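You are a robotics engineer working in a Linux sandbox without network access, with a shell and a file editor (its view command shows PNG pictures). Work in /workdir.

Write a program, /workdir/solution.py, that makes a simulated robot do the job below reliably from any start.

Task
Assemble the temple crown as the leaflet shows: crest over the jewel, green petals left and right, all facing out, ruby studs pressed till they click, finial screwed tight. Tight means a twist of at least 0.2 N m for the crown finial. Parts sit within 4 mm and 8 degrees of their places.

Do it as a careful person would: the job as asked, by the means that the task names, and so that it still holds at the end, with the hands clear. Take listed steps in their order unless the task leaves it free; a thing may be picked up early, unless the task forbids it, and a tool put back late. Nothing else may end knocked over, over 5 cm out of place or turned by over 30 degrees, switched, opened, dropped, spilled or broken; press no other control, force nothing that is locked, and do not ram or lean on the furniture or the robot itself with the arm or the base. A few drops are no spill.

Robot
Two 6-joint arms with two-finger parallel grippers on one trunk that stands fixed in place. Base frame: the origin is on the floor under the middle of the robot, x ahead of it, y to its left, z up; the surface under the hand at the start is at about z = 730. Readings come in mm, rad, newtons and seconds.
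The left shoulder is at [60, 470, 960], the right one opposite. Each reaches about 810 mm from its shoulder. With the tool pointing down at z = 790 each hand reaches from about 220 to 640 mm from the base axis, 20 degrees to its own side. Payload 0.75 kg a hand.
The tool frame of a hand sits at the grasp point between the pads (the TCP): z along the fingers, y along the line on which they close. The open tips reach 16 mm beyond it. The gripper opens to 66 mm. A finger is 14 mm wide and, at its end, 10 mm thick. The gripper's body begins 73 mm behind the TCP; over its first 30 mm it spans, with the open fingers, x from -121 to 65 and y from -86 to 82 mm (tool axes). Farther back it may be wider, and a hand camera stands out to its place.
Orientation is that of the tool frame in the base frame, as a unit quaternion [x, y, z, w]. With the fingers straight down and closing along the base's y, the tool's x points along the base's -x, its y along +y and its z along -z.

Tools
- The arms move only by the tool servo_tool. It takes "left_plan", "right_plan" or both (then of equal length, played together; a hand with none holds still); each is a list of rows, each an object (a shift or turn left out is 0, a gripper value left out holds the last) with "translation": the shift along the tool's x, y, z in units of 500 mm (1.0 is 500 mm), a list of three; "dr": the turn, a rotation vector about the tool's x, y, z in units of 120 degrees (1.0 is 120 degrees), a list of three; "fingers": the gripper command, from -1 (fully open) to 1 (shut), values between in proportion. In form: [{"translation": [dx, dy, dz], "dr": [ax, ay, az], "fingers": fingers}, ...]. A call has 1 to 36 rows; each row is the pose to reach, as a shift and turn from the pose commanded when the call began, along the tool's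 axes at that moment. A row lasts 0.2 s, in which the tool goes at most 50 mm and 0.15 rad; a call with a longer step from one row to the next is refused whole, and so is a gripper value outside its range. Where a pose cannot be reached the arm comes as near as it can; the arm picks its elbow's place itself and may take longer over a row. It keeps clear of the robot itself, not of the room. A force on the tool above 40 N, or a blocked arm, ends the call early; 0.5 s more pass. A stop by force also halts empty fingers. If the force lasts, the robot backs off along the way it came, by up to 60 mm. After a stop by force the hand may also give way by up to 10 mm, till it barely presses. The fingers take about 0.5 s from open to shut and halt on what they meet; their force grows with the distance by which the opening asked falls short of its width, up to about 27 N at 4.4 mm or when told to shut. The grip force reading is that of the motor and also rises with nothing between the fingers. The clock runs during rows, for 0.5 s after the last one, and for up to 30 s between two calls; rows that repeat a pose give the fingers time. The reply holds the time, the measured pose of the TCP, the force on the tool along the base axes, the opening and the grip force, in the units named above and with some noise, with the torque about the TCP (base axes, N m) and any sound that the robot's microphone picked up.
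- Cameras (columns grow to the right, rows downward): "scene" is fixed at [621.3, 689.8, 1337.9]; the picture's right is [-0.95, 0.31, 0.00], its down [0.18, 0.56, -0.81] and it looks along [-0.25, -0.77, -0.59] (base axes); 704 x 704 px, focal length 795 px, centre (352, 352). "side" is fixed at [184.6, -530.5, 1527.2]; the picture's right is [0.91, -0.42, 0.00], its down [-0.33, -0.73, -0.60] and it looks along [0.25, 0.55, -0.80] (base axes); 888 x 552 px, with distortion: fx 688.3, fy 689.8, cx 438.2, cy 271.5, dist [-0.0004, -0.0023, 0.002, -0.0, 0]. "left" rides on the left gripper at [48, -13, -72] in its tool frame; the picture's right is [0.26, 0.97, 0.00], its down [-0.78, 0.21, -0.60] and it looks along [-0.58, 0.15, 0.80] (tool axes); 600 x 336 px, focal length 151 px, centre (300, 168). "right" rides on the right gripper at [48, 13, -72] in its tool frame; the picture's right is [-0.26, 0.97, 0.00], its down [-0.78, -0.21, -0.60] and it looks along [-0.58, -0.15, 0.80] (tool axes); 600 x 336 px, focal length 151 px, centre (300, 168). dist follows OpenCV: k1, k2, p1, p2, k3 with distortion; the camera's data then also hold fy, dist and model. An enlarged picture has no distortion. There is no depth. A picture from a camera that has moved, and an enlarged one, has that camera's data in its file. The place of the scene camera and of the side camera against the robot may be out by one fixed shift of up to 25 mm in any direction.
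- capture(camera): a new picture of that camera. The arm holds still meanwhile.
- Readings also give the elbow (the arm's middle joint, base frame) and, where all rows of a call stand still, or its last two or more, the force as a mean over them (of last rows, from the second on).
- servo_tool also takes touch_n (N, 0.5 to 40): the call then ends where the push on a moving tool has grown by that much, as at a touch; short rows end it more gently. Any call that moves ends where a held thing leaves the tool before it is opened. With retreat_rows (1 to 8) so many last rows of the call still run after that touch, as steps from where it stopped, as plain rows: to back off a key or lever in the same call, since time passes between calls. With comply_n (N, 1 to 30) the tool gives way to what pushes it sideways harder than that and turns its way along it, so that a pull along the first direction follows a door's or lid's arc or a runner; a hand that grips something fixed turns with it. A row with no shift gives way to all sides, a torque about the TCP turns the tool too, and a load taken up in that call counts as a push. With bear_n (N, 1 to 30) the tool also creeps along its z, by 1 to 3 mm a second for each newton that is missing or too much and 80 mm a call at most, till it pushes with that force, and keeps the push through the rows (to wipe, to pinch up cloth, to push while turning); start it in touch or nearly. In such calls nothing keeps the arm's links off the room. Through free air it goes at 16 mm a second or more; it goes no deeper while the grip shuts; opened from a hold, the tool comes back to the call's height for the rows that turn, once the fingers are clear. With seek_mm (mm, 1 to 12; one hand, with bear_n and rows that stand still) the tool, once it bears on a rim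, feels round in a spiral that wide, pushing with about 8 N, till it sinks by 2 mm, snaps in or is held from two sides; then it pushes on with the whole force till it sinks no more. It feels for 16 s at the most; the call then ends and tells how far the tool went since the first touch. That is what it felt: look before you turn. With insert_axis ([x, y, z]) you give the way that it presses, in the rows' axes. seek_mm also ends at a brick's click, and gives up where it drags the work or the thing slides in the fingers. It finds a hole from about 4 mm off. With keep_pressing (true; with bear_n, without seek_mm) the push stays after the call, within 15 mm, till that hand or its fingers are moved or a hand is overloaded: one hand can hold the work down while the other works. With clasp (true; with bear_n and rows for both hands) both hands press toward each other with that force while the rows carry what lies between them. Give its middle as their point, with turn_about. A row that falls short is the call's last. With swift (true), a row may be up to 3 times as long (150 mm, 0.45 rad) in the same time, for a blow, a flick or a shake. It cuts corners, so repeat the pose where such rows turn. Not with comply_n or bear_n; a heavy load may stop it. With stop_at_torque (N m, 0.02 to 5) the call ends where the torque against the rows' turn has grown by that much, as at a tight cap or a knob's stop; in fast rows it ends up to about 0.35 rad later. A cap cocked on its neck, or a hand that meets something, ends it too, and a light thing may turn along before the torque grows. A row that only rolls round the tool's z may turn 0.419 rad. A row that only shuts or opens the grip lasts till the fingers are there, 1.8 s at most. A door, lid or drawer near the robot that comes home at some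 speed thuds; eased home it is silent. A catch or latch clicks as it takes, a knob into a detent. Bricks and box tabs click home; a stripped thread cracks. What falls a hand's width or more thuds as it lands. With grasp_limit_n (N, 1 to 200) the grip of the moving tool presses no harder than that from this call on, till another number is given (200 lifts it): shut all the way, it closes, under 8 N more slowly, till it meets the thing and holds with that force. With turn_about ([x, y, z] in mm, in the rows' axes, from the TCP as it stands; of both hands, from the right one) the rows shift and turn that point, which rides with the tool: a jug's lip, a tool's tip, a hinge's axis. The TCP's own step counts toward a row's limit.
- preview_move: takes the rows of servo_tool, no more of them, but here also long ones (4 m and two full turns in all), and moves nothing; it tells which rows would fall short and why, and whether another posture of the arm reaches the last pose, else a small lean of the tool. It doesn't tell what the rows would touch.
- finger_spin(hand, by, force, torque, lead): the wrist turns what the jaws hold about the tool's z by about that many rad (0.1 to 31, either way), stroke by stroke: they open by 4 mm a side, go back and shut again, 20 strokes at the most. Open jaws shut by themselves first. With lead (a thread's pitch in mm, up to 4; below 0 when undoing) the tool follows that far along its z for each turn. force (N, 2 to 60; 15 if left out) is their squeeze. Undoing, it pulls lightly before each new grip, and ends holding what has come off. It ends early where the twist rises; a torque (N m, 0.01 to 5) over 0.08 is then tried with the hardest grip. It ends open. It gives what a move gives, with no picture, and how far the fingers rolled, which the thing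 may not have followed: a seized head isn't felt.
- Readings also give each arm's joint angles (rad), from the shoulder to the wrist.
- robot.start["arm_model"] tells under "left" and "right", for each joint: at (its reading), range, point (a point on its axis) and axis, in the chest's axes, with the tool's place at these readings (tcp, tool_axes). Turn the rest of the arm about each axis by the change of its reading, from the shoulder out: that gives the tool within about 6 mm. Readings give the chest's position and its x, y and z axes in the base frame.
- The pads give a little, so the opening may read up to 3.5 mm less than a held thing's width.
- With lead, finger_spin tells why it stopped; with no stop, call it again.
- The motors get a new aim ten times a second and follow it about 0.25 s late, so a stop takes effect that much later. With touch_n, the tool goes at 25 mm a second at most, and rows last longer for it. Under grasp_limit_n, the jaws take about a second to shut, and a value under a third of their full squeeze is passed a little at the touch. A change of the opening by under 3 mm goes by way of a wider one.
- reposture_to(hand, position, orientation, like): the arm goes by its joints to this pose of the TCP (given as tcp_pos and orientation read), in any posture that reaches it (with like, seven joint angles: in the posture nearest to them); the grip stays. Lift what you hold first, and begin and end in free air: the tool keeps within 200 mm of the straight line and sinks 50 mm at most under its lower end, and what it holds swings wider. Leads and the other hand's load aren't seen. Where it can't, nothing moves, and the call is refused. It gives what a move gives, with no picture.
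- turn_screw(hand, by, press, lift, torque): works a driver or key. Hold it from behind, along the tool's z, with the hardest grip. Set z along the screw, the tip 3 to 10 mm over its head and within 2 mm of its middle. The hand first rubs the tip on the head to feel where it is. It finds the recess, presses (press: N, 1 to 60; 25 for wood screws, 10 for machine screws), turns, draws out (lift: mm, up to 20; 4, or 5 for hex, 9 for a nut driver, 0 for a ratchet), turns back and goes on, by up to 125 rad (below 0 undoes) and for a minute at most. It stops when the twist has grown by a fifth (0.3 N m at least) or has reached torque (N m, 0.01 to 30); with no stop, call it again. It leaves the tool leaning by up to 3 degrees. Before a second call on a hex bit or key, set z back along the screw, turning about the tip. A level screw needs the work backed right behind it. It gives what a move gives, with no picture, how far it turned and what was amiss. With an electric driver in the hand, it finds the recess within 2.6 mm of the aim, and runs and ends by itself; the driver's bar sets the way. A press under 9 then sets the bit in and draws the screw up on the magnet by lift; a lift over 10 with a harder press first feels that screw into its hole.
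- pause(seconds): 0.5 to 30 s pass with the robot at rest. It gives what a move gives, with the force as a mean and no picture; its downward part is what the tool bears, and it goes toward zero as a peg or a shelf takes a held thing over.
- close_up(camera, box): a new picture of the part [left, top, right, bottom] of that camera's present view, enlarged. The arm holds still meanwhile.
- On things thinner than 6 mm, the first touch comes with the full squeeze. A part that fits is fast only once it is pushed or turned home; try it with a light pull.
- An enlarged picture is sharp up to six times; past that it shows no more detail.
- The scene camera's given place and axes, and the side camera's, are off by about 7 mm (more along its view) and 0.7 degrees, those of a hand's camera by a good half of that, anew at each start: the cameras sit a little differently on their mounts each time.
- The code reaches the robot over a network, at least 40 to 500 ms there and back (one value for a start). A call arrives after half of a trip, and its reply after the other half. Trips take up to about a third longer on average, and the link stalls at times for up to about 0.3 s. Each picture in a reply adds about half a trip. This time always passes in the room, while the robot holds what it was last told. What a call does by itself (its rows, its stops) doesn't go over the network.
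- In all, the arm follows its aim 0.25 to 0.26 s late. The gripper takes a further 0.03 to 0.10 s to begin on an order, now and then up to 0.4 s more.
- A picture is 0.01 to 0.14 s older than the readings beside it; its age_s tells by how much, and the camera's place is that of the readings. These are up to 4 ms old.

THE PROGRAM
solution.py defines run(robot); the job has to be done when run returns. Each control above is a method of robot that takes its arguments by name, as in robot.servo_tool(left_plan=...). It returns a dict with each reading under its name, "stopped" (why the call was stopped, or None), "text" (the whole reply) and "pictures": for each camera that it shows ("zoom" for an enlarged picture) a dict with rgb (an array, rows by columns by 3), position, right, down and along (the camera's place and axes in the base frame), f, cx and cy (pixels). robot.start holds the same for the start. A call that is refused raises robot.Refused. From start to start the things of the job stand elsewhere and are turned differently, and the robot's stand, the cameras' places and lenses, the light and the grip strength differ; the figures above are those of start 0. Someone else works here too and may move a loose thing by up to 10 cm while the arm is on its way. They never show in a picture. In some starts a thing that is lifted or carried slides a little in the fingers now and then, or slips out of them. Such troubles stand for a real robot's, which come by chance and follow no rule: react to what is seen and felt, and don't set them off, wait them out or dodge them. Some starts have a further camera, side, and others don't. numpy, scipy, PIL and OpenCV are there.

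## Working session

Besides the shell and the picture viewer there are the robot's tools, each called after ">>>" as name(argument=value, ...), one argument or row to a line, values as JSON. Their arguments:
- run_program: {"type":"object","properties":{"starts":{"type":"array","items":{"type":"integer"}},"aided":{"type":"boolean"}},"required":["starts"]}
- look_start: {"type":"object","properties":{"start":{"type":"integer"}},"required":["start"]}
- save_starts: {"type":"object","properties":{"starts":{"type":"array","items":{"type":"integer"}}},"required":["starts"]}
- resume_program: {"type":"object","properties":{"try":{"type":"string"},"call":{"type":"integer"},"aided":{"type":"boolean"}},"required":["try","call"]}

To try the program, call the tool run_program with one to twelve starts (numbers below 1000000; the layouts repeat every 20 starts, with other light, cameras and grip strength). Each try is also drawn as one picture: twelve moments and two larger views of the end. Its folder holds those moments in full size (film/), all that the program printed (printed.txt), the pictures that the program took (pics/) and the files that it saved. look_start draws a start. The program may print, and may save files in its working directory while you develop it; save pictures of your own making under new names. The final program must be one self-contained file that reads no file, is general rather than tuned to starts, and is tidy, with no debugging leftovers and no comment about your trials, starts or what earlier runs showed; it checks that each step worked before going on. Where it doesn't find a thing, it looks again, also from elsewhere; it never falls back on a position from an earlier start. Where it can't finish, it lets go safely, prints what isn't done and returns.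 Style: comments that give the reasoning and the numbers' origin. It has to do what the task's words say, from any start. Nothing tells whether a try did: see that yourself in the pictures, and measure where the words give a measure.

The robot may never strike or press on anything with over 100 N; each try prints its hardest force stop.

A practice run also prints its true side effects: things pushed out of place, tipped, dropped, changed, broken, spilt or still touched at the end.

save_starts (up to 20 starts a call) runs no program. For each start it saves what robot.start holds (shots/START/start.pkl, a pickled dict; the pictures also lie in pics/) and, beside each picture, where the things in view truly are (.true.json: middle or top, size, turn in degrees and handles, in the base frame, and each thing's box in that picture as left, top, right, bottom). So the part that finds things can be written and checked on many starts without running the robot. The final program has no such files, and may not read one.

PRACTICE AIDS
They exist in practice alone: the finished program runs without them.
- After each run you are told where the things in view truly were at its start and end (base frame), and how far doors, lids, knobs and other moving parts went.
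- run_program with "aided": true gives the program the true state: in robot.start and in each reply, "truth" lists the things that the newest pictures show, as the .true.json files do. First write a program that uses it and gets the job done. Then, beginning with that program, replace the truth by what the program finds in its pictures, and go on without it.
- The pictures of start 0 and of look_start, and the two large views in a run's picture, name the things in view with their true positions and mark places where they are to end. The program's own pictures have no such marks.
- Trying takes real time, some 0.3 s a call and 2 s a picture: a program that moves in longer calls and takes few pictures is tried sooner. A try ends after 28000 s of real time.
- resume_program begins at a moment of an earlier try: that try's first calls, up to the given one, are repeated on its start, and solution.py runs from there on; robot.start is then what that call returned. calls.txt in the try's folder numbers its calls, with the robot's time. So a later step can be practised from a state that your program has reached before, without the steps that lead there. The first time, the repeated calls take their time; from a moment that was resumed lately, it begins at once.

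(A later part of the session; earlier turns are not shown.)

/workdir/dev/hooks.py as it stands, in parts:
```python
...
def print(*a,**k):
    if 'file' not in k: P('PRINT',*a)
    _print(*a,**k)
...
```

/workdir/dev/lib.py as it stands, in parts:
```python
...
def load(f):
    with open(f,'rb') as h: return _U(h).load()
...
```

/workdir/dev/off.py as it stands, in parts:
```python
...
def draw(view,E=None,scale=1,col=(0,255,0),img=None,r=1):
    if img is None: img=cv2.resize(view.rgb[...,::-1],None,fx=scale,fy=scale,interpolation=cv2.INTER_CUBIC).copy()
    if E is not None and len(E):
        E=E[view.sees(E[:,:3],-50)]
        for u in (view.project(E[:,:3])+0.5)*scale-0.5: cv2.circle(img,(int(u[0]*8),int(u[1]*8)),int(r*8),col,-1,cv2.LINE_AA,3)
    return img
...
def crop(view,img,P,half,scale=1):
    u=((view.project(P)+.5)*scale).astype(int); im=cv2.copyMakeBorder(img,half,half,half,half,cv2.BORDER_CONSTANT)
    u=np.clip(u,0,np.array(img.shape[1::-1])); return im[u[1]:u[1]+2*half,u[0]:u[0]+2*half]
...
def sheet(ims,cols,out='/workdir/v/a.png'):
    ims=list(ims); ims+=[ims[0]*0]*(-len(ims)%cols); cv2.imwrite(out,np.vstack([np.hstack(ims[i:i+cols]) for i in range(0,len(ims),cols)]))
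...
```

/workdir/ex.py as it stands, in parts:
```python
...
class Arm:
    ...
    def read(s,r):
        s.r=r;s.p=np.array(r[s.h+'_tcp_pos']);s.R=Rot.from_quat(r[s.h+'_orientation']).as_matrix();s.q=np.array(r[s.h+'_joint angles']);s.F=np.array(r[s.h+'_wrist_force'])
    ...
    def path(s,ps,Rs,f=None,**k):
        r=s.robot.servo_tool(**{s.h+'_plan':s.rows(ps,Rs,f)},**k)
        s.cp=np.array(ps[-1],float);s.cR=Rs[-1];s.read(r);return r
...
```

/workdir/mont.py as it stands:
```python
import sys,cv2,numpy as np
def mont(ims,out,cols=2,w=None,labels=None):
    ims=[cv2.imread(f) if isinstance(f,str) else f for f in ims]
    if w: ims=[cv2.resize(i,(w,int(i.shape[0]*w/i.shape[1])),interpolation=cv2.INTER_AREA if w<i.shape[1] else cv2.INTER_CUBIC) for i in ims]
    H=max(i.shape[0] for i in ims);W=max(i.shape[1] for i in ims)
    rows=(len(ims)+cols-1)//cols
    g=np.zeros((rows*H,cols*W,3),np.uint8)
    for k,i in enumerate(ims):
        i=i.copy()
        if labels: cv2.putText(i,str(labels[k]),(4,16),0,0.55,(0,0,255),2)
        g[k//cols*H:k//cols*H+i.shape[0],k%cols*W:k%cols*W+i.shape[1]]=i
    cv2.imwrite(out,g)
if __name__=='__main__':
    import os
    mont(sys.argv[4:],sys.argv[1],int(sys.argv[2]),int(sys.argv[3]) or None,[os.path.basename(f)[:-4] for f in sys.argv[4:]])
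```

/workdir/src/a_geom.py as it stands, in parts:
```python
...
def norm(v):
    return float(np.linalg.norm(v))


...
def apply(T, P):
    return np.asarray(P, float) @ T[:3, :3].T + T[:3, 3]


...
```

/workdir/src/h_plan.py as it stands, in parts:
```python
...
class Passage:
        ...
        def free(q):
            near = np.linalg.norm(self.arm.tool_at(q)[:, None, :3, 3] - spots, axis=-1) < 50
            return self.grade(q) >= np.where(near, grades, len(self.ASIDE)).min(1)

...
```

```bash
cd /workdir; cat dev/off.py | head -80; ls runs/021_start26 | grep finial | head -20; python3 - <<'E'
import json
d=json.load(open('/workdir/shots/0/pics/000_scene.true.json')) if __import__('os').path.exists('/workdir/shots/0/pics/000_scene.true.json') else None
print(type(d))
for t in (d if isinstance(d,list) else d.get('things',d))[:40]:
    print({k:v for k,v in t.items() if k!='box'})
E
```

```text
# offline environment: all sources + dev lib
import glob,os
os.environ.setdefault('OMP_NUM_THREADS','1')
for _f in sorted(glob.glob('/workdir/src/[a-z]_*.py')): exec(compile(open(_f).read(),_f,'exec'))
exec(open('/workdir/dev/lib.py').read().replace("LOG=open('log.txt','w')","LOG=sys.stdout"))
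sys.path.insert(0,'/workdir')
from mont import mont
def draw(view,E=None,scale=1,col=(0,255,0),img=None,r=1):
    if img is None: img=cv2.resize(view.rgb[...,::-1],None,fx=scale,fy=scale,interpolation=cv2.INTER_CUBIC).copy()
    if E is not None and len(E):
        E=E[view.sees(E[:,:3],-50)]
        for u in (view.project(E[:,:3])+0.5)*scale-0.5: cv2.circle(img,(int(u[0]*8),int(u[1]*8)),int(r*8),col,-1,cv2.LINE_AA,3)
    return img
def ol(shape,T,view): return placed(T,shape.outline(apply(inv(T),view.eye)))
def crop(view,img,P,half,scale=1):
    u=((view.project(P)+.5)*scale).astype(int); im=cv2.copyMakeBorder(img,half,half,half,half,cv2.BORDER_CONSTANT)
    u=np.clip(u,0,np.array(img.shape[1::-1])); return im[u[1]:u[1]+2*half,u[0]:u[0]+2*half]
def rectify(view,P,half=(35,35),k=10,normal=None):
    """picture resampled on the vertical plane through P; grid every 5 mm"""
    n=unit((view.eye-P)*[1,1,0]) if normal is None else normal; e=np.cross(Z,n)
    a,b=np.meshgrid(np.arange(-half[0],half[0],1/k),np.arange(half[1],-half[1],-1/k))
    Q=P+a[...,None]*e+b[...,None]*Z
    im=sample(view.rgb,view.project(Q))[...,::-1].copy()
    for x in range(-half[0]//5*5,half[0],5): cv2.line(im,(int((x+half[0])*k),0),(int((x+half[0])*k),8 if x%10 else 16),(0,255,255))
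    return im
def trace(run):
    out=[]
    with open(f'/workdir/runs/{run}/trace.pkl','rb') as h:
        while True:
            try: out.append(pickle.load(h))
            except EOFError: return out
def plot(series,size=(1700,150),lim=None,labels=()):
    """series: list of panels; each a list of (y array, colour)"""
    ims=[]
    for k,panel in enumerate(series):
        im=np.full((size[1],size[0],3),255,np.uint8); lo=min(np.min(y) for y,c in panel); hi=max(np.max(y) for y,c in panel)
        if lim: lo,hi=lim[k] if isinstance(lim,list) else lim
        f=lambda v:(size[1]-5-(v-lo)/(hi-lo+1e-9)*(size[1]-10))
        for g in range(int(lo//5*5),int(hi)+1,5): cv2.line(im,(0,int(f(g))),(size[0],int(f(g))),(120,)*3 if g==0 else (225,)*3)
        for y,c in panel:
            pts=np.c_[np.linspace(5,size[0]-5,len(y)),f(np.asarray(y))].astype(np.int32); cv2.polylines(im,[pts],False,c,1,cv2.LINE_AA)
            for p in pts: cv2.circle(im,tuple(map(int,p)),2,c,-1)
        cv2.putText(im,f'{labels[k] if labels else k} {lo:.0f}..{hi:.0f}',(5,14),0,0.5,(0,0,0)); cv2.rectangle(im,(0,0),(size[0]-1,size[1]-1),(0,0,0)); ims.append(im)
    cv2.imwrite('/workdir/v/a.png',np.vstack(ims))
KINDS={k.name:k for k in (BASE,RED_PETAL,GREEN_PETAL,CREST,HALO,WIDE_TIER,ROUND_TIER,RING,SMALL_TIER,STUD,FINIAL)}
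def overlay(f,size=450,zoom=1.25,fit=True,all=False,kind=None,prior=None):
    v=load(f) if isinstance(f,str) else f; name,T=v.things[0]; sh=(kind or KINDS[name]).shape; v.solids=[]
    if fit:
        ft=fit_outline([v],sh.outline,T,(8,5,3,2),belief(2,2) if prior is None else prior); T=ft.T
    m=apply(T,sh.middle); k=size/2/(sh.radius*zoom*v.f/norm(m-v.eye))
    img=draw(v,ol(sh,T,v),k,r=1.2)
    if all:
        for n,TT in v.things[1:]: img=draw(v,ol(KINDS[n].shape,TT,v),k,(255,255,0),img,1)
    im=crop(v,img,m,size//2,k).copy(); cv2.putText(im,(os.path.basename(f)[:9] if isinstance(f,str) else '')+(f' {ft.share:.2f}' if fit else ''),(3,14),0,0.5,(0,0,255)); return im
def sheet(ims,cols,out='/workdir/v/a.png'):
    ims=list(ims); ims+=[ims[0]*0]*(-len(ims)%cols); cv2.imwrite(out,np.vstack([np.hstack(ims[i:i+cols]) for i in range(0,len(ims),cols)]))
def refine(make,x0,views,step=0.6,rounds=3,prior=None):
    """coordinate search of shape parameters; views: [(view,T)]"""
    views=[list(v) for v in views]; x=np.array(x0,float)
    def score(x,keep=False):
        sh=make(x); tot=0;n=0
        for p in views:
            v,T=p; f=fit_outline([v],sh.outline,T,(4,3,2) if keep else (2,),belief(2,2) if prior is None else prior)
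            if keep: p[1]=f.T
            E=ol(sh,f.T,v); E=E[v.shows(E[:,:3],['me'])]; u,nn,ok=find_edges(v,E,3); r=((u-v.project(E[:,:3]))*nn).sum(1)
            tot+=(ok*np.exp(-r**2/2/0.8**2)).mean()
        return tot/len(views)
    for r in range(rounds):
        best=score(x,True); best=score(x)
        for i in range(len(x)):
            for s in (1,-1):
                moved=False
                while True:
                    y=x.copy(); y[i]+=s*step; sc=score(y)
                    if sc>best+1e-4: best,x,moved=sc,y,True
                    else: break
                if moved: break
        print(np.round(x,2).tolist(),round(best,3)); step*=0.55
    return x,views
def with_fingers(f):
p0869_finial.pkl
p0873_finial.pkl
p0890_finial.pkl
p0902_finial.pkl
p0916_finial.pkl
p0940_finial.pkl
p0959_finial.pkl
p0985_finial.pkl
p1001_finial.pkl
p1033_finial.pkl
p1075_finial.pkl
p1128_finial.pkl
p1168_finial.pkl
p1193_finial.pkl
p1228_finial.pkl
p1262_finial.pkl
p1290_finial.pkl
p1321_finial.pkl
p1355_finial.pkl
p1382_finial.pkl
<class 'dict'>
{'name': 'red petal', 'centre': [342.0, -176.0, 780.0], 'size': [36.0, 4.0, 61.0], 'yaw': -90.0, 'tilt': 0, 'foot_top_z': [750.0, 811.0]}
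{'name': 'green petal', 'centre': [342.0, -246.0, 780.0], 'size': [36.0, 4.0, 61.0], 'yaw': -90.0, 'tilt': 0, 'foot_top_z': [750.0, 811.0]}
{'name': 'red petal', 'centre': [342.0, -316.0, 780.0], 'size': [36.0, 4.0, 61.0], 'yaw': -90.0, 'tilt': 0, 'foot_top_z': [750.0, 811.0]}
{'name': 'red petal', 'centre': [412.0, -176.0, 780.0], 'size': [36.0, 4.0, 61.0], 'yaw': -90.0, 'tilt': 0, 'foot_top_z': [750.0, 811.0]}
{'name': 'red petal', 'centre': [412.0, -246.0, 780.0], 'size': [36.0, 4.0, 61.0], 'yaw': -90.0, 'tilt': 0, 'foot_top_z': [750.0, 811.0]}
{'name': 'green petal', 'centre': [412.0, -316.0, 780.0], 'size': [36.0, 4.0, 61.0], 'yaw': -90.0, 'tilt': 0, 'foot_top_z': [750.0, 811.0]}
{'name': 'gold crest', 'centre': [492.0, -186.0, 791.0], 'size': [38.0, 4.0, 83.0], 'yaw': -90.0, 'tilt': 0, 'foot_top_z': [750.0, 833.0]}
{'name': 'halo', 'centre': [567.0, -301.0, 828.0], 'size': [97.0, 4.0, 156.0], 'yaw': -90.0, 'tilt': 0, 'foot_top_z': [750.0, 906.0]}
{'name': 'wide tier', 'centre': [447.0, 105.0, 773.0], 'size': [90.0, 90.0, 56.0], 'yaw': -7.0, 'tilt': 0, 'foot_top_z': [745.0, 801.0]}
{'name': 'round tier', 'centre': [314.0, 336.0, 761.0], 'size': [54.0, 54.0, 32.0], 'yaw': 153.0, 'tilt': 0, 'foot_top_z': [745.0, 777.0]}
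{'name': 'beaded ring', 'centre': [535.0, 222.0, 751.0], 'size': [42.0, 42.0, 13.0], 'yaw': 102.0, 'tilt': 0, 'foot_top_z': [745.0, 758.0]}
{'name': 'small tier', 'centre': [493.0, 327.0, 758.0], 'size': [39.0, 39.0, 27.0], 'yaw': 6.0, 'tilt': 0, 'foot_top_z': [745.0, 772.0]}
{'name': 'ruby stud', 'centre': [522.0, 24.0, 760.0], 'size': [13.0, 13.0, 20.0], 'yaw': -90.0, 'tilt': 0, 'foot_top_z': [750.0, 770.0]}
{'name': 'ruby stud', 'centre': [522.0, -26.0, 760.0], 'size': [13.0, 13.0, 20.0], 'yaw': -90.0, 'tilt': 0, 'foot_top_z': [750.0, 770.0]}
{'name': 'ruby stud', 'centre': [522.0, -76.0, 760.0], 'size': [13.0, 13.0, 20.0], 'yaw': -90.0, 'tilt': 0, 'foot_top_z': [750.0, 770.0]}
{'name': 'ruby stud', 'centre': [572.0, 24.0, 760.0], 'size': [13.0, 13.0, 20.0], 'yaw': -90.0, 'tilt': 0, 'foot_top_z': [750.0, 770.0]}
```

```bash
cd /workdir; rm -f v/a.png; cat > t50.py <<'E'
exec(open('/workdir/dev/off.py').read())
ims=[]
for f in ['p0873','p0890','p1128','p1168']:
    views,things=load(f'/workdir/runs/021_start26/{f}_finial.pkl')
    T=things[0][1]
    for v in views[:3]:
        m=apply(T,20*Z); k=420/2/(32*v.f/norm(m-v.eye))
        img=draw(v,None,k); ims.append(crop(v,img,m,210,k).copy())
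sheet(ims,4)
E
python3 t50.py; ls start0/pics
```

```text
000_left.json
000_left.png
000_right.json
000_right.png
000_scene.json
000_scene.png
000_side.json
000_side.png
```

View /workdir/v/a.png

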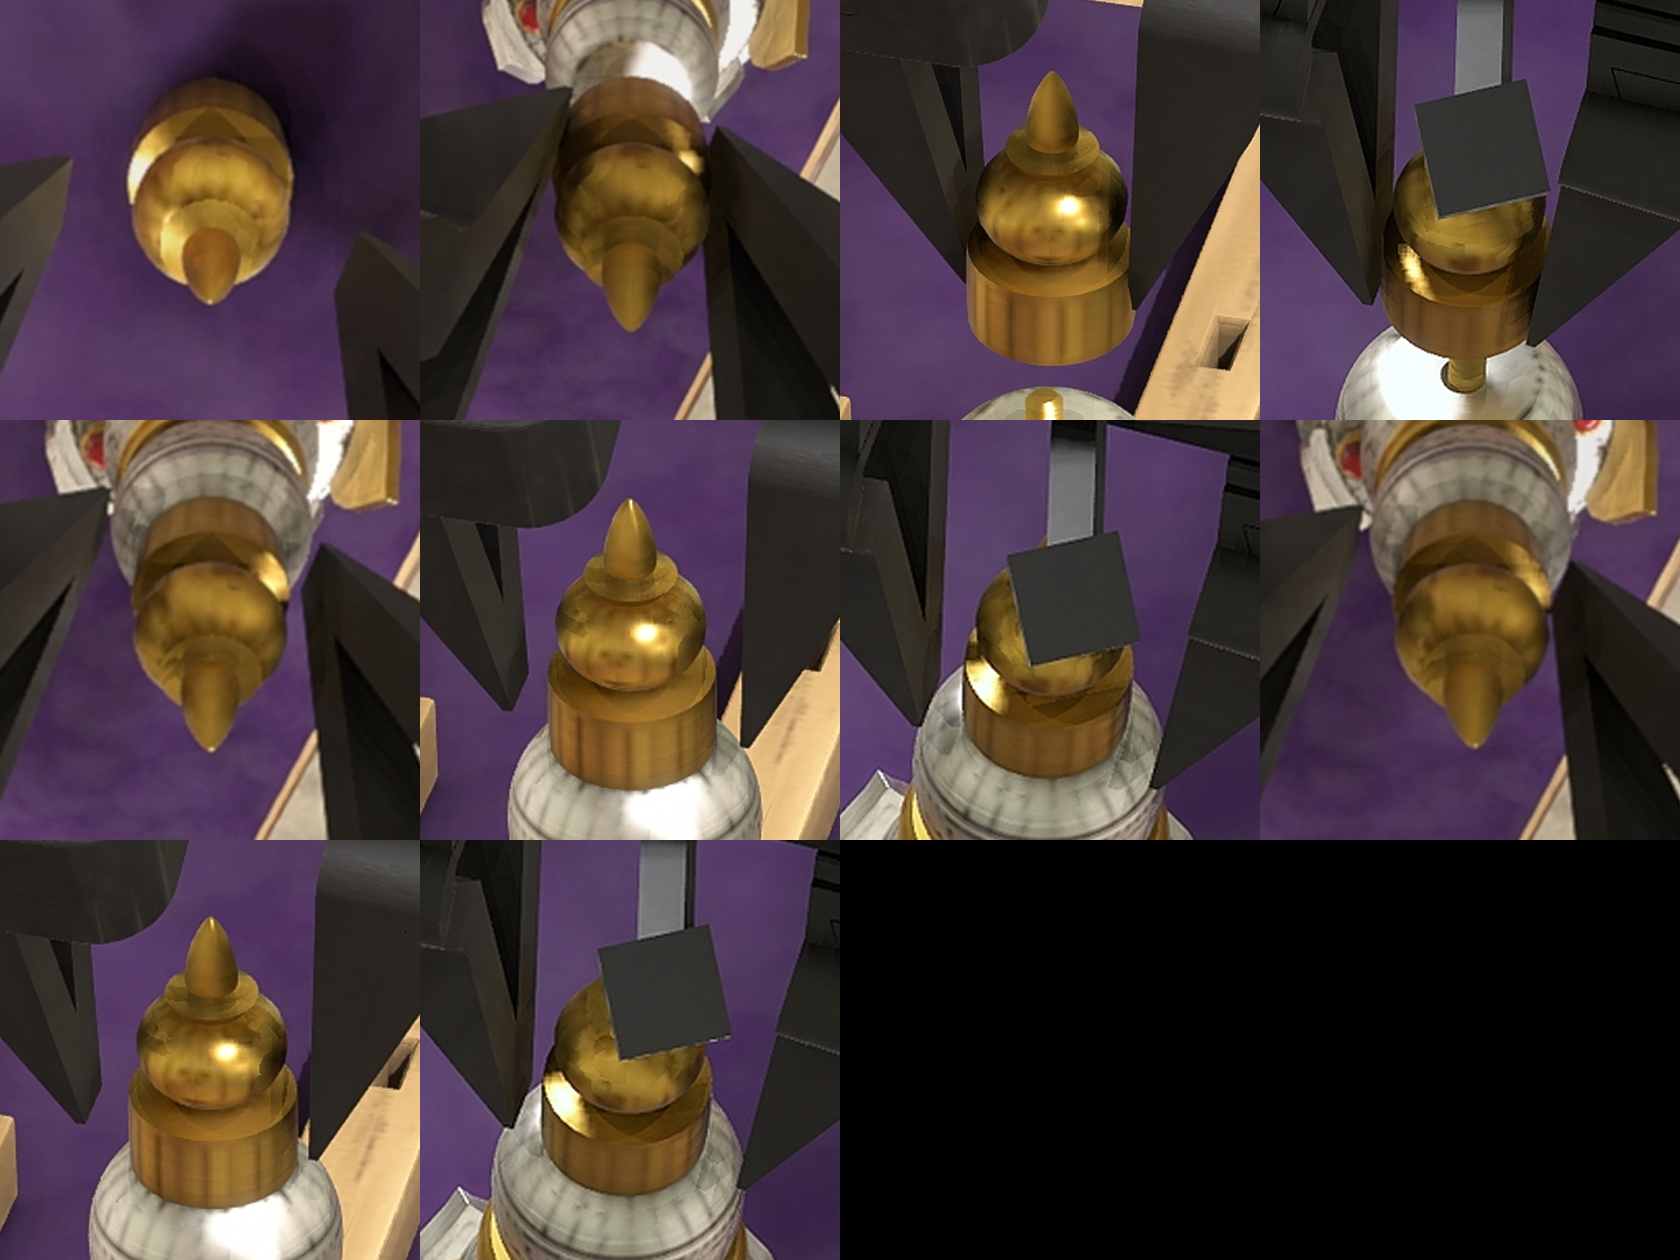

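```bash
cd /workdir; cat > t51.py <<'E'
import pickle,re,sys,numpy as np
def truth(run):
    out=[]
    with open(f'/workdir/runs/{run}/truth.pkl','rb') as h:
        while True:
            try: out.append(pickle.load(h))
            except EOFError: return out
if __name__=='__main__':
  for s in sys.argv[1:]:
    run='021_start'+s; T=truth(run)
    seq=[(n,[(c,y) for nm,c,y,t in L if 'crest' in nm],[(c,y) for nm,c,y,t in L if 'wide' in nm]) for n,cl,L in T]
    def at(n,k,after):
        c=[x for x in seq if x[k] and (x[0]>=n if after else x[0]<=n)]
        return (c[0] if after else c[-1])[k][0] if c else None
    print('==',s)
    for l in open(f'runs/{run}/log.txt'):
        if 'tightened' in l:
            n=int(l[1:].split()[0]); tw=eval(l[l.index('tightened')+10:l.index(']',l.index('tightened'))+1])
            a,b=at(n-len(tw)-8,1,0),at(n,1,1); wa,wb=at(n-len(tw)-8,2,0),at(n,2,1)
            print(n,'turn %.0f'%(len(tw)*.04*57.3),'mean %.2f max %.2f'%(np.mean(tw),max(tw)),'crest',a[1],'->',b and b[1],'wide',wa,'->',wb)
E
python3 t51.py 23 24 26 27 29 31 32 33 36 37; for s in 23 24 26 27 29 31 32 33 36 37; do echo $s $(grep "grip 0 w 24" runs/021_start$s/log.txt | tail -3 | awk '{print $8}'); done
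```

```text
== 23
1094 turn 30 mean 0.30 max 0.35 crest -92.0 -> -92.0 wide ([339.0, 21.0, 809.0], -33.0) -> ([339.0, 21.0, 809.0], -33.0)
== 24
1194 turn 28 mean 0.33 max 0.40 crest -91.0 -> -91.0 wide ([391.0, -29.0, 809.0], 149.0) -> ([391.0, -29.0, 809.0], 148.0)
== 26
1121 turn 34 mean 0.23 max 0.27 crest -91.0 -> -91.0 wide ([390.0, 23.0, 809.0], 28.0) -> ([390.0, 23.0, 809.0], 27.0)
1161 turn 25 mean 0.25 max 0.32 crest -91.0 -> -91.0 wide ([390.0, 23.0, 809.0], 27.0) -> ([389.0, 23.0, 809.0], 27.0)
1186 turn 23 mean 0.22 max 0.33 crest -91.0 -> -93.0 wide ([389.0, 23.0, 809.0], 27.0) -> ([388.0, 23.0, 809.0], 26.0)
1221 turn 32 mean 0.23 max 0.28 crest -93.0 -> -96.0 wide ([388.0, 23.0, 809.0], 26.0) -> ([388.0, 24.0, 809.0], 22.0)
1255 turn 23 mean 0.25 max 0.30 crest -96.0 -> -96.0 wide ([388.0, 24.0, 809.0], 22.0) -> ([388.0, 24.0, 809.0], 22.0)
1283 turn 23 mean 0.24 max 0.29 crest -96.0 -> -96.0 wide ([388.0, 24.0, 809.0], 22.0) -> ([388.0, 24.0, 809.0], 22.0)
1306 turn 25 mean 0.21 max 0.28 crest -97.0 -> -97.0 wide ([388.0, 24.0, 809.0], 22.0) -> ([388.0, 24.0, 809.0], 22.0)
1348 turn 37 mean 0.20 max 0.26 crest -97.0 -> -97.0 wide ([388.0, 24.0, 809.0], 22.0) -> ([388.0, 25.0, 809.0], 21.0)
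1375 turn 23 mean 0.22 max 0.30 crest -97.0 -> -97.0 wide ([388.0, 25.0, 809.0], 21.0) -> ([387.0, 25.0, 809.0], 21.0)
1403 turn 28 mean 0.24 max 0.31 crest -97.0 -> -98.0 wide ([387.0, 25.0, 809.0], 21.0) -> ([387.0, 25.0, 809.0], 20.0)
1435 turn 23 mean 0.24 max 0.32 crest -98.0 -> -101.0 wide ([387.0, 25.0, 809.0], 20.0) -> ([387.0, 26.0, 809.0], 17.0)
1471 turn 34 mean 0.22 max 0.27 crest -101.0 -> -102.0 wide ([387.0, 26.0, 809.0], 17.0) -> ([387.0, 26.0, 809.0], 17.0)
1499 turn 23 mean 0.24 max 0.30 crest -102.0 -> -102.0 wide ([387.0, 26.0, 809.0], 17.0) -> ([387.0, 26.0, 809.0], 16.0)
1535 turn 23 mean 0.24 max 0.29 crest -102.0 -> -102.0 wide ([387.0, 26.0, 809.0], 16.0) -> ([387.0, 27.0, 809.0], 16.0)
1574 turn 41 mean 0.23 max 0.30 crest -102.0 -> -103.0 wide ([387.0, 27.0, 809.0], 16.0) -> ([386.0, 27.0, 809.0], 15.0)
1600 turn 23 mean 0.23 max 0.28 crest -103.0 -> -103.0 wide ([386.0, 27.0, 809.0], 15.0) -> ([386.0, 27.0, 809.0], 15.0)
1634 turn 25 mean 0.22 max 0.29 crest -103.0 -> -104.0 wide ([386.0, 27.0, 809.0], 15.0) -> ([386.0, 27.0, 809.0], 15.0)
1669 turn 23 mean 0.23 max 0.27 crest -104.0 -> -104.0 wide ([386.0, 27.0, 809.0], 15.0) -> ([386.0, 27.0, 809.0], 14.0)
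== 27
1048 turn 23 mean 0.35 max 0.40 crest -91.0 -> -92.0 wide ([343.0, 26.0, 809.0], 27.0) -> ([342.0, 27.0, 809.0], 26.0)
== 29
1044 turn 23 mean 0.27 max 0.32 crest -91.0 -> -92.0 wide ([342.0, 23.0, 809.0], 122.0) -> ([340.0, 24.0, 809.0], 121.0)
1070 turn 23 mean 0.28 max 0.36 crest -92.0 -> -93.0 wide ([340.0, 24.0, 809.0], 121.0) -> ([340.0, 24.0, 809.0], 121.0)
1107 turn 23 mean 0.26 max 0.33 crest -93.0 -> -93.0 wide ([340.0, 24.0, 809.0], 121.0) -> ([340.0, 24.0, 809.0], 120.0)
1134 turn 23 mean 0.27 max 0.36 crest -93.0 -> -93.0 wide ([340.0, 24.0, 809.0], 120.0) -> ([340.0, 24.0, 809.0], 120.0)
1169 turn 34 mean 0.28 max 0.34 crest -93.0 -> -96.0 wide ([340.0, 24.0, 809.0], 120.0) -> ([338.0, 24.0, 809.0], 118.0)
== 31
1049 turn 34 mean 0.20 max 0.25 crest -91.0 -> -93.0 wide ([338.0, 23.0, 809.0], -151.0) -> ([337.0, 23.0, 809.0], -153.0)
1083 turn 34 mean 0.20 max 0.25 crest -93.0 -> -93.0 wide ([337.0, 23.0, 809.0], -154.0) -> ([336.0, 23.0, 809.0], -154.0)
1114 turn 30 mean 0.19 max 0.25 crest -93.0 -> -95.0 wide ([336.0, 23.0, 809.0], -154.0) -> ([334.0, 23.0, 809.0], -156.0)
1148 turn 34 mean 0.21 max 0.27 crest -95.0 -> -98.0 wide ([334.0, 23.0, 809.0], -156.0) -> ([331.0, 23.0, 809.0], -159.0)
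1187 turn 28 mean 0.22 max 0.28 crest -98.0 -> -100.0 wide ([331.0, 23.0, 809.0], -159.0) -> ([328.0, 23.0, 809.0], -161.0)
1234 turn 44 mean 0.29 max 0.36 crest -100.0 -> -111.0 wide ([328.0, 23.0, 809.0], -161.0) -> ([320.0, 26.0, 809.0], -172.0)
== 32
1080 turn 23 mean 0.24 max 0.31 crest -94.0 -> -94.0 wide ([394.0, -78.0, 809.0], -31.0) -> ([393.0, -78.0, 809.0], -32.0)
1115 turn 32 mean 0.24 max 0.30 crest -94.0 -> -95.0 wide ([393.0, -78.0, 809.0], -32.0) -> ([393.0, -79.0, 809.0], -33.0)
1145 turn 28 mean 0.24 max 0.27 crest -95.0 -> -96.0 wide ([393.0, -79.0, 809.0], -33.0) -> ([393.0, -79.0, 809.0], -33.0)
1174 turn 28 mean 0.22 max 0.28 crest -96.0 -> -96.0 wide ([393.0, -79.0, 809.0], -33.0) -> ([393.0, -79.0, 809.0], -34.0)
1203 turn 23 mean 0.26 max 0.33 crest -96.0 -> -97.0 wide ([393.0, -79.0, 809.0], -34.0) -> ([393.0, -80.0, 809.0], -34.0)
1235 turn 23 mean 0.24 max 0.30 crest -97.0 -> -97.0 wide ([393.0, -80.0, 809.0], -34.0) -> ([393.0, -80.0, 809.0], -35.0)
1271 turn 23 mean 0.26 max 0.31 crest -97.0 -> -97.0 wide ([393.0, -80.0, 809.0], -35.0) -> ([393.0, -80.0, 809.0], -35.0)
1322 turn 25 mean 0.26 max 0.33 crest -97.0 -> -98.0 wide ([393.0, -80.0, 809.0], -35.0) -> ([393.0, -81.0, 809.0], -35.0)
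1357 turn 28 mean 0.27 max 0.32 crest -98.0 -> -98.0 wide ([393.0, -81.0, 809.0], -35.0) -> ([393.0, -81.0, 809.0], -36.0)
== 33
1092 turn 32 mean 0.25 max 0.33 crest -91.0 -> -92.0 wide ([341.0, 28.0, 809.0], -148.0) -> ([340.0, 29.0, 809.0], -149.0)
1122 turn 23 mean 0.26 max 0.31 crest -92.0 -> -92.0 wide ([340.0, 29.0, 809.0], -149.0) -> ([340.0, 29.0, 809.0], -150.0)
1155 turn 28 mean 0.26 max 0.31 crest -92.0 -> -93.0 wide ([340.0, 29.0, 809.0], -150.0) -> ([340.0, 29.0, 809.0], -150.0)
1184 turn 28 mean 0.25 max 0.31 crest -93.0 -> -93.0 wide ([340.0, 29.0, 809.0], -150.0) -> ([340.0, 29.0, 809.0], -151.0)
1216 turn 34 mean 0.27 max 0.34 crest -93.0 -> -94.0 wide ([340.0, 29.0, 809.0], -151.0) -> ([339.0, 29.0, 809.0], -152.0)
1244 turn 25 mean 0.25 max 0.29 crest -94.0 -> -94.0 wide ([339.0, 29.0, 809.0], -152.0) -> ([339.0, 30.0, 809.0], -152.0)
1274 turn 30 mean 0.23 max 0.27 crest -94.0 -> -95.0 wide ([339.0, 30.0, 809.0], -152.0) -> ([339.0, 30.0, 809.0], -152.0)
1318 turn 39 mean 0.26 max 0.31 crest -95.0 -> -95.0 wide ([339.0, 30.0, 809.0], -152.0) -> ([339.0, 30.0, 809.0], -153.0)
1350 turn 32 mean 0.24 max 0.28 crest -95.0 -> -95.0 wide ([339.0, 30.0, 809.0], -153.0) -> ([339.0, 30.0, 809.0], -153.0)
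1384 turn 34 mean 0.25 max 0.30 crest -95.0 -> -96.0 wide ([339.0, 30.0, 809.0], -153.0) -> ([340.0, 30.0, 809.0], -153.0)
1413 turn 32 mean 0.25 max 0.33 crest -96.0 -> -96.0 wide ([340.0, 30.0, 809.0], -153.0) -> ([339.0, 30.0, 809.0], -154.0)
1440 turn 23 mean 0.26 max 0.32 crest -97.0 -> -97.0 wide ([339.0, 30.0, 809.0], -154.0) -> ([339.0, 30.0, 809.0], -154.0)
1463 turn 23 mean 0.25 max 0.30 crest -97.0 -> -97.0 wide ([339.0, 30.0, 809.0], -154.0) -> ([339.0, 30.0, 809.0], -155.0)
1492 turn 23 mean 0.25 max 0.35 crest -97.0 -> -97.0 wide ([339.0, 30.0, 809.0], -155.0) -> ([339.0, 30.0, 809.0], -155.0)
1517 turn 23 mean 0.25 max 0.31 crest -97.0 -> -98.0 wide ([339.0, 30.0, 809.0], -155.0) -> ([338.0, 31.0, 809.0], -155.0)
1548 turn 28 mean 0.24 max 0.29 crest -98.0 -> -98.0 wide ([338.0, 31.0, 809.0], -155.0) -> ([338.0, 31.0, 809.0], -156.0)
1581 turn 23 mean 0.24 max 0.30 crest -98.0 -> -99.0 wide ([338.0, 31.0, 809.0], -156.0) -> ([338.0, 31.0, 809.0], -156.0)
1622 turn 32 mean 0.25 max 0.29 crest -99.0 -> -100.0 wide ([338.0, 31.0, 809.0], -156.0) -> ([337.0, 32.0, 809.0], -157.0)
1652 turn 30 mean 0.24 max 0.31 crest -100.0 -> -100.0 wide ([337.0, 32.0, 809.0], -157.0) -> ([337.0, 32.0, 809.0], -158.0)
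1679 turn 23 mean 0.26 max 0.31 crest -100.0 -> -100.0 wide ([337.0, 32.0, 809.0], -158.0) -> ([337.0, 32.0, 809.0], -158.0)
1715 turn 25 mean 0.26 max 0.33 crest -100.0 -> -101.0 wide ([337.0, 32.0, 809.0], -158.0) -> ([337.0, 32.0, 809.0], -158.0)
1741 turn 23 mean 0.26 max 0.32 crest -101.0 -> -101.0 wide ([337.0, 32.0, 809.0], -158.0) -> ([337.0, 32.0, 809.0], -159.0)
1768 turn 23 mean 0.27 max 0.34 crest -101.0 -> -101.0 wide ([337.0, 32.0, 809.0], -159.0) -> ([337.0, 32.0, 809.0], -159.0)
1796 turn 23 mean 0.26 max 0.30 crest -101.0 -> -102.0 wide ([337.0, 32.0, 809.0], -159.0) -> ([337.0, 32.0, 809.0], -159.0)
1828 turn 30 mean 0.26 max 0.32 crest -102.0 -> -102.0 wide ([337.0, 32.0, 809.0], -159.0) -> ([337.0, 32.0, 809.0], -160.0)
== 36
1130 turn 23 mean 0.17 max 0.24 crest -92.0 -> -92.0 wide ([337.0, 26.0, 809.0], -152.0) -> ([337.0, 26.0, 809.0], -152.0)
1175 turn 32 mean 0.23 max 0.31 crest -92.0 -> -100.0 wide ([337.0, 26.0, 809.0], -152.0) -> ([330.0, 28.0, 809.0], -160.0)
1269 turn 44 mean 0.25 max 0.31 crest -112.0 -> -114.0 wide ([317.0, 42.0, 809.0], -173.0) -> ([315.0, 43.0, 809.0], -175.0)
== 37
1150 turn 23 mean 0.26 max 0.36 crest -98.0 -> -98.0 wide ([392.0, -35.0, 809.0], -95.0) -> ([392.0, -35.0, 809.0], -96.0)
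1179 turn 32 mean 0.22 max 0.28 crest -98.0 -> -99.0 wide ([392.0, -35.0, 809.0], -96.0) -> ([392.0, -35.0, 809.0], -96.0)
1204 turn 23 mean 0.24 max 0.31 crest -99.0 -> -99.0 wide ([392.0, -36.0, 809.0], -96.0) -> ([392.0, -36.0, 809.0], -97.0)
1237 turn 23 mean 0.26 max 0.34 crest -99.0 -> -99.0 wide ([392.0, -36.0, 809.0], -97.0) -> ([391.0, -35.0, 809.0], -97.0)
1260 turn 23 mean 0.24 max 0.33 crest -99.0 -> -100.0 wide ([391.0, -36.0, 809.0], -97.0) -> ([391.0, -36.0, 809.0], -97.0)
1288 turn 23 mean 0.27 max 0.33 crest -100.0 -> -100.0 wide ([391.0, -36.0, 809.0], -97.0) -> ([391.0, -36.0, 809.0], -98.0)
1321 turn 34 mean 0.24 max 0.32 crest -100.0 -> -102.0 wide ([391.0, -36.0, 809.0], -98.0) -> ([391.0, -37.0, 809.0], -99.0)
1364 turn 37 mean 0.26 max 0.33 crest -102.0 -> -102.0 wide ([391.0, -37.0, 809.0], -99.0) -> ([391.0, -37.0, 809.0], -99.0)
1393 turn 25 mean 0.25 max 0.32 crest -102.0 -> -102.0 wide ([391.0, -37.0, 809.0], -99.0) -> ([391.0, -37.0, 809.0], -100.0)
1422 turn 28 mean 0.25 max 0.36 crest -102.0 -> -103.0 wide ([391.0, -37.0, 809.0], -100.0) -> ([391.0, -37.0, 809.0], -100.0)
1457 turn 28 mean 0.26 max 0.35 crest -103.0 -> -103.0 wide ([391.0, -37.0, 809.0], -100.0) -> ([391.0, -37.0, 809.0], -100.0)
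1486 turn 30 mean 0.26 max 0.32 crest -103.0 -> -103.0 wide ([391.0, -37.0, 809.0], -100.0) -> ([390.0, -38.0, 809.0], -101.0)
1515 turn 30 mean 0.25 max 0.36 crest -103.0 -> -105.0 wide ([390.0, -38.0, 809.0], -101.0) -> ([390.0, -39.0, 809.0], -102.0)
1548 turn 32 mean 0.22 max 0.27 crest -105.0 -> -107.0 wide ([390.0, -39.0, 809.0], -102.0) -> ([391.0, -41.0, 809.0], -105.0)
1574 turn 23 mean 0.26 max 0.33 crest -107.0 -> -108.0 wide ([391.0, -41.0, 809.0], -105.0) -> ([390.0, -42.0, 809.0], -105.0)
1600 turn 23 mean 0.23 max 0.30 crest -108.0 -> -108.0 wide ([390.0, -42.0, 809.0], -105.0) -> ([390.0, -42.0, 809.0], -106.0)
1642 turn 37 mean 0.25 max 0.29 crest -108.0 -> -109.0 wide ([390.0, -42.0, 809.0], -106.0) -> ([390.0, -43.0, 809.0], -106.0)
1703 turn 39 mean 0.25 max 0.33 crest -109.0 -> -110.0 wide ([390.0, -43.0, 809.0], -106.0) -> ([390.0, -43.0, 809.0], -107.0)
23 33.0 32.5 32.9
24 32.3 31.8 31.9
26 30.9 31.2 30.4
27 32.5 32.4 33.1
29 30.5 31.1 30.9
31 20.9 21.0 21.1
32 30.6 29.4 30.6
33 25.0 24.8 24.7
36 21.0 21.1 20.8
37 32.6 33.0 32.8
```

```bash
cd /workdir; for s in 23 24 26 27 29 31 32 33 36 37; do echo "== $s"; python3 - $s <<'E'
import sys,re,numpy as np
s=sys.argv[1]; run=[];free=[];cur=[];strokes=[]
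for l in open(f'/workdir/runs/021_start{s}/log.txt'):
    if ' roll q6' in l:
        q=float(l.split('q6')[1].split()[0]); M=eval(l.split(' M ')[1]); cur.append((q,M[2]))
    if ' height ' in l:
        free.append(eval(l.split(' M ')[1])[2]); strokes.append(cur); cur=[]
    if 'tightened' in l: strokes.append(cur); break
print(' free %.3f'%np.mean(free),'running',[round(float(np.mean([m for q,m in c])),3) for c in strokes[:-2] if c])
for c in strokes[-2:]: print(' ',' '.join(f'{q:.1f}:{m*100:.0f}' for q,m in c[:30]))
E
done
```

```text
== 23
 free -0.070 running [0.078, 0.075, 0.082, 0.082, 0.083, 0.068]
  -1.7:10 -0.8:4 0.0:8 0.9:7 1.7:5 2.5:7
  -2.2:1 -2.0:8 -1.8:6 -1.6:12 -1.4:4 -1.2:11 -1.0:8 -0.8:10 -0.6:7 -0.4:10 -0.2:8 -0.0:5 0.2:11 0.4:14 0.6:18 0.8:28 0.8:26 0.8:27 0.9:29 0.9:30 1.0:31 1.0:30 1.0:29 1.1:32 1.1:35 1.2:32 1.2:32 1.2:29 1.3:31 1.3:29
== 24
 free -0.057 running [0.1, 0.078, 0.107, 0.102, 0.082, 0.082]
  -2.3:10 -2.1:11 -1.9:12 -1.7:11 -1.5:11 -1.3:7 -1.1:9 -0.9:11 -0.7:11 -0.5:11 -0.3:9 -0.1:12 0.1:8 0.3:12 0.5:10 0.7:9 0.9:11 1.1:10 1.3:7 1.5:10 1.7:10 1.9:11 2.1:13 2.3:10 2.5:5
  -2.3:7 -2.1:8 -1.9:9 -1.7:9 -1.5:10 -1.3:9 -1.1:7 -0.9:9 -0.7:8 -0.5:7 -0.3:13 -0.1:17 0.1:18 0.3:25 0.3:27 0.4:26 0.4:27 0.4:30 0.5:31 0.5:34 0.6:40 0.6:35 0.6:38 0.7:35 0.7:36 0.8:31 0.8:30
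== 26
 free -0.067 running [0.078, 0.083, 0.073, 0.078, 0.085, 0.067]
  -2.3:8 -2.1:7 -1.9:8 -1.7:8 -1.5:9 -1.3:7 -1.1:5 -0.9:7 -0.7:8 -0.5:8 -0.3:8 -0.1:2 0.1:10 0.3:7 0.5:10 0.7:11 0.9:7 1.1:6 1.3:6 1.5:9 1.7:10 1.9:8 2.1:11 2.3:9 2.5:8
  -2.3:8 -2.1:7 -1.9:2 -1.7:8 -1.5:10 -1.3:9 -1.1:7 -0.9:10 -0.7:8 -0.5:4 -0.3:9 -0.1:13 0.1:18 0.3:19 0.5:28 0.5:29 0.6:18 0.6:17 0.7:22 0.7:15 0.7:21 0.8:24 0.8:27 0.9:26 0.9:21 0.9:27 1.0:25 1.0:26 1.1:25 1.1:21
== 27
 free -0.066 running [0.102, 0.09, 0.085, 0.075, 0.087, 0.083]
  -2.3:7 -2.1:7 -1.9:12 -1.7:8 -1.5:6 -1.3:8 -1.1:12 -0.9:8 -0.7:8 -0.5:8 -0.3:8 -0.1:7 0.1:9 0.3:8 0.5:11 0.7:8 0.9:12 1.1:11 1.3:12 1.5:4 1.7:5 1.9:10 2.1:10 2.3:8 2.5:10
  -2.3:7 -2.1:11 -1.9:8 -1.7:10 -1.5:9 -1.3:6 -1.1:6 -0.9:8 -0.7:10 -0.5:11 -0.3:12 -0.1:12 0.1:13 0.3:20 0.5:22 0.7:33 0.8:32 0.8:36 0.8:36 0.9:40 0.9:40 1.0:39 1.0:37 1.0:33 1.1:29 1.1:30 1.2:28
== 29
 free -0.047 running [0.103, 0.077, 0.087, 0.093, 0.085, 0.083]
  -1.7:12 -0.9:11 -0.0:12 0.8:10 1.7:7 2.5:6
  -2.4:12 -2.2:8 -2.0:9 -1.8:7 -1.6:10 -1.4:8 -1.2:13 -1.0:12 -0.8:14 -0.6:12 -0.4:19 -0.2:26 -0.1:31 -0.1:26 -0.1:28 -0.0:31 0.0:29 0.0:32 0.1:30 0.1:29 0.2:24 0.2:22 0.3:22
== 31
 free -0.050 running [0.073, 0.078, 0.067, 0.083, 0.08, 0.078]
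  -2.3:6 -2.1:6 -1.9:7 -1.7:8 -1.5:5 -1.3:7 -1.1:7 -0.9:8 -0.7:11 -0.5:7 -0.3:4 -0.1:9 0.1:10 0.3:5 0.5:6 0.7:9 0.9:9 1.1:12 1.3:8 1.5:7 1.7:6 1.9:8 2.1:5 2.3:11 2.5:4
  -2.3:4 -2.1:9 -1.9:6 -1.7:7 -1.5:8 -1.3:5 -1.1:10 -0.9:4 -0.7:11 -0.5:13 -0.3:16 -0.1:18 0.1:19 0.3:17 0.5:18 0.7:19 0.9:11 1.1:22 1.3:17 1.5:22 1.7:19 1.9:26 1.9:26 2.0:12 2.0:19 2.0:19 2.1:20 2.1:15 2.2:19 2.2:22
== 32
 free -0.069 running [0.1, 0.102, 0.092, 0.09, 0.092, 0.098]
  -2.3:7 -2.1:11 -1.9:7 -1.7:8 -1.5:10 -1.3:9 -1.1:5 -0.9:11 -0.7:8 -0.5:7 -0.3:8 -0.1:9 0.1:8 0.3:9 0.5:12 0.7:10 0.9:5 1.1:8 1.3:8 1.5:8 1.7:6 1.9:7 2.1:9 2.3:6 2.5:10
  -2.3:7 -2.1:9 -1.9:8 -1.7:7 -1.5:9 -1.3:5 -1.1:5 -0.9:10 -0.7:9 -0.5:10 -0.3:11 -0.1:13 0.1:10 0.3:16 0.5:25 0.6:24 0.6:27 0.7:31 0.7:27 0.7:29 0.8:22 0.8:17 0.9:16 0.9:18 0.9:23 1.0:26
== 33
 free -0.069 running [0.082, 0.083, 0.08, 0.093, 0.072, 0.088]
  -2.4:10 -2.2:9 -2.0:11 -1.8:8 -1.6:9 -1.4:9 -1.2:9 -1.0:11 -0.8:7 -0.6:11 -0.4:12 -0.2:7 0.0:5 0.2:8 0.4:9 0.6:9 0.8:9 1.0:7 1.2:8 1.4:11 1.6:9 1.8:8 2.0:13 2.2:8 2.4:8 2.5:13
  -2.4:13 -2.2:10 -2.0:10 -1.8:9 -1.6:11 -1.4:8 -1.2:9 -1.0:8 -0.8:9 -0.6:14 -0.4:21 -0.2:27 -0.1:22 0.1:29 0.1:23 0.2:23 0.2:22 0.2:24 0.3:22 0.3:20 0.3:23 0.4:28 0.4:30 0.5:32 0.5:33 0.5:29 0.6:25 0.6:23 0.7:20
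== 36
 free -0.043 running [0.052, 0.075, 0.06, 0.08, 0.065, 0.077]
  -2.3:10 -2.1:9 -1.9:8 -1.7:6 -1.5:8 -1.3:8 -1.1:3 -0.9:7 -0.7:7 -0.5:10 -0.3:6 -0.1:7 0.1:9 0.3:6 0.5:11 0.7:9 0.9:6 1.1:8 1.3:7 1.5:7 1.7:10 1.9:11 2.1:11 2.3:3 2.5:9
  -2.4:5 -2.2:8 -2.0:6 -1.8:6 -1.6:9 -1.4:8 -1.2:12 -1.0:7 -0.8:7 -0.6:8 -0.4:15 -0.2:15 0.0:14 0.2:23 0.2:23 0.3:21 0.3:19 0.4:18 0.4:19 0.4:8 0.5:9 0.5:17 0.6:20 0.6:24 0.6:19
== 37
 free -0.051 running [0.07, 0.093, 0.075, 0.083, 0.083, 0.072]
  -2.4:8 -2.2:10 -2.0:6 -1.8:11 -1.6:11 -1.4:8 -1.2:12 -1.0:10 -0.8:7 -0.6:6 -0.4:10 -0.2:9 0.0:7 0.2:9 0.4:7 0.6:8 0.8:7 1.0:8 1.2:7 1.4:7 1.6:8 1.8:4 2.0:7 2.2:6 2.4:11 2.5:10
  -2.4:5 -2.2:5 -2.0:8 -1.8:9 -1.6:9 -1.4:8 -1.2:8 -1.0:7 -0.8:15 -0.6:15 -0.4:16 -0.2:25 -0.2:27 -0.1:27 -0.1:36 -0.0:30 0.0:28 0.0:23 0.1:22 0.1:16 0.2:23 0.2:26 0.2:24
```

```bash
cd /workdir; grep -n -E "PRINT|CRASH" runs/021_start*/log.txt | grep -v "tight on its seat" | sed 's/runs.021_//; s/log.txt//' | cut -c1-170; cat dev/sh.sh
```

```text
start22/:225:[592 967] PRINT Trouble with the ruby stud: the right hand doesn't get to its grip.
start22/:283:[738 1181] PRINT Trouble with the ruby stud: the ruby stud hasn't stayed in its place.
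start22/:289:[786 1353] PRINT Trouble with the ruby stud: the ruby stud is nowhere to be seen.
start22/:394:[1056 1884] PRINT Trouble with the finial: the finial isn't where it should be.
start22/:474:[1302 2292] PRINT Trouble with the finial: the finial doesn't go down to its seat.
start22/:480:[1312 2314] PRINT Not finished: row 10 steps farther than a row can; nothing moved.  Still to be put on: finial, halo.
start22/:481:[1312 2314] CRASH Traceback (most recent call last):
start23/:519:[1145 1944] PRINT The crown is assembled.
start24/:182:[480 812] PRINT Trouble with the ruby stud: the ruby stud sits askew in the fingers.
start24/:292:[740 1186] PRINT Trouble with the ruby stud: the ruby stud sits askew in the fingers.
start24/:385:[943 1475] PRINT Trouble with the finial: the finial isn't where it should be.
start24/:599:[1248 2070] PRINT The crown is assembled.
start26/:937:[1689 2602] CRASH Traceback (most recent call last):
start27/:529:[1108 1841] PRINT The crown is assembled.
start29/:286:[765 1252] PRINT Trouble with the beaded ring: the beaded ring isn't where it should be.
start29/:594:[1224 2039] PRINT The crown is assembled.
start31/:684:[1288 2258] PRINT The crown is assembled.
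start32/:727:[1411 2505] PRINT The crown is assembled.
start33/:275:[728 1105] PRINT Trouble with the round tier: the left arm was stopped on its way.
start33/:276:[728 1105] PRINT Trouble with the round tier: the round tier has slipped out of the fingers.
start33/:1075:[1844 2601] CRASH Traceback (most recent call last):
start36/:146:[447 821] PRINT Trouble with the wide tier: the wide tier has slipped out of the fingers.
start36/:570:[1205 2236] PRINT Trouble with the finial: the finial doesn't turn with the fingers.
start36/:574:[1219 2251] PRINT Trouble with the finial: the finial has come off the spindle.
start36/:653:[1329 2476] PRINT The crown is assembled.
start36/:654:[1329 2476] PRINT Trouble in leaving: there is no free way for the left arm.
start37/:258:[639 1021] PRINT Trouble with the ruby stud: something is in the way of the left hand.
start37/:261:[648 1035] PRINT Trouble with the ruby stud: the ruby stud sits askew in the fingers.
start37/:293:[717 1124] PRINT Trouble with the round tier: the round tier has slipped out of the fingers.
start37/:320:[792 1225] PRINT Trouble with the beaded ring: the beaded ring isn't where it should be.
start37/:920:[1667 2504] PRINT Trouble with the finial: the right hand doesn't get to its grip.
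start37/:963:[1734 2607] CRASH Traceback (most recent call last):
start38/:66:[228 426] PRINT Trouble with the red petal: the red petal sits askew in the fingers.
start38/:103:[333 528] PRINT Trouble with the red petal: the red petal doesn't go in.
start38/:140:[454 640] PRINT Trouble with the red petal: the red petal doesn't go in.
start38/:177:[563 741] PRINT Trouble with the red petal: the red petal doesn't go in.
start38/:214:[673 843] PRINT Trouble with the red petal: the red petal doesn't go in.
start38/:251:[786 956] PRINT Trouble with the red petal: the red petal doesn't go in.
start38/:252:[786 956] PRINT Not finished: the red petal isn't on after 6 attempts.  Still to be put on: red petal, red petal, green petal, green petal, wide tier, ruby s
start38/:289:[898 1067] PRINT Trouble in leaving: the red petal doesn't go in.
start38/:326:[1019 1179] PRINT Trouble in leaving: the red petal doesn't go in.
show () 
{ 
    awk -v a=$2 -v b=$3 '{split($1,x,"["); n=x[2]+0; if(n>=a&&n<=b) print}' runs/$1/log.txt | cut -c1-170
}
```

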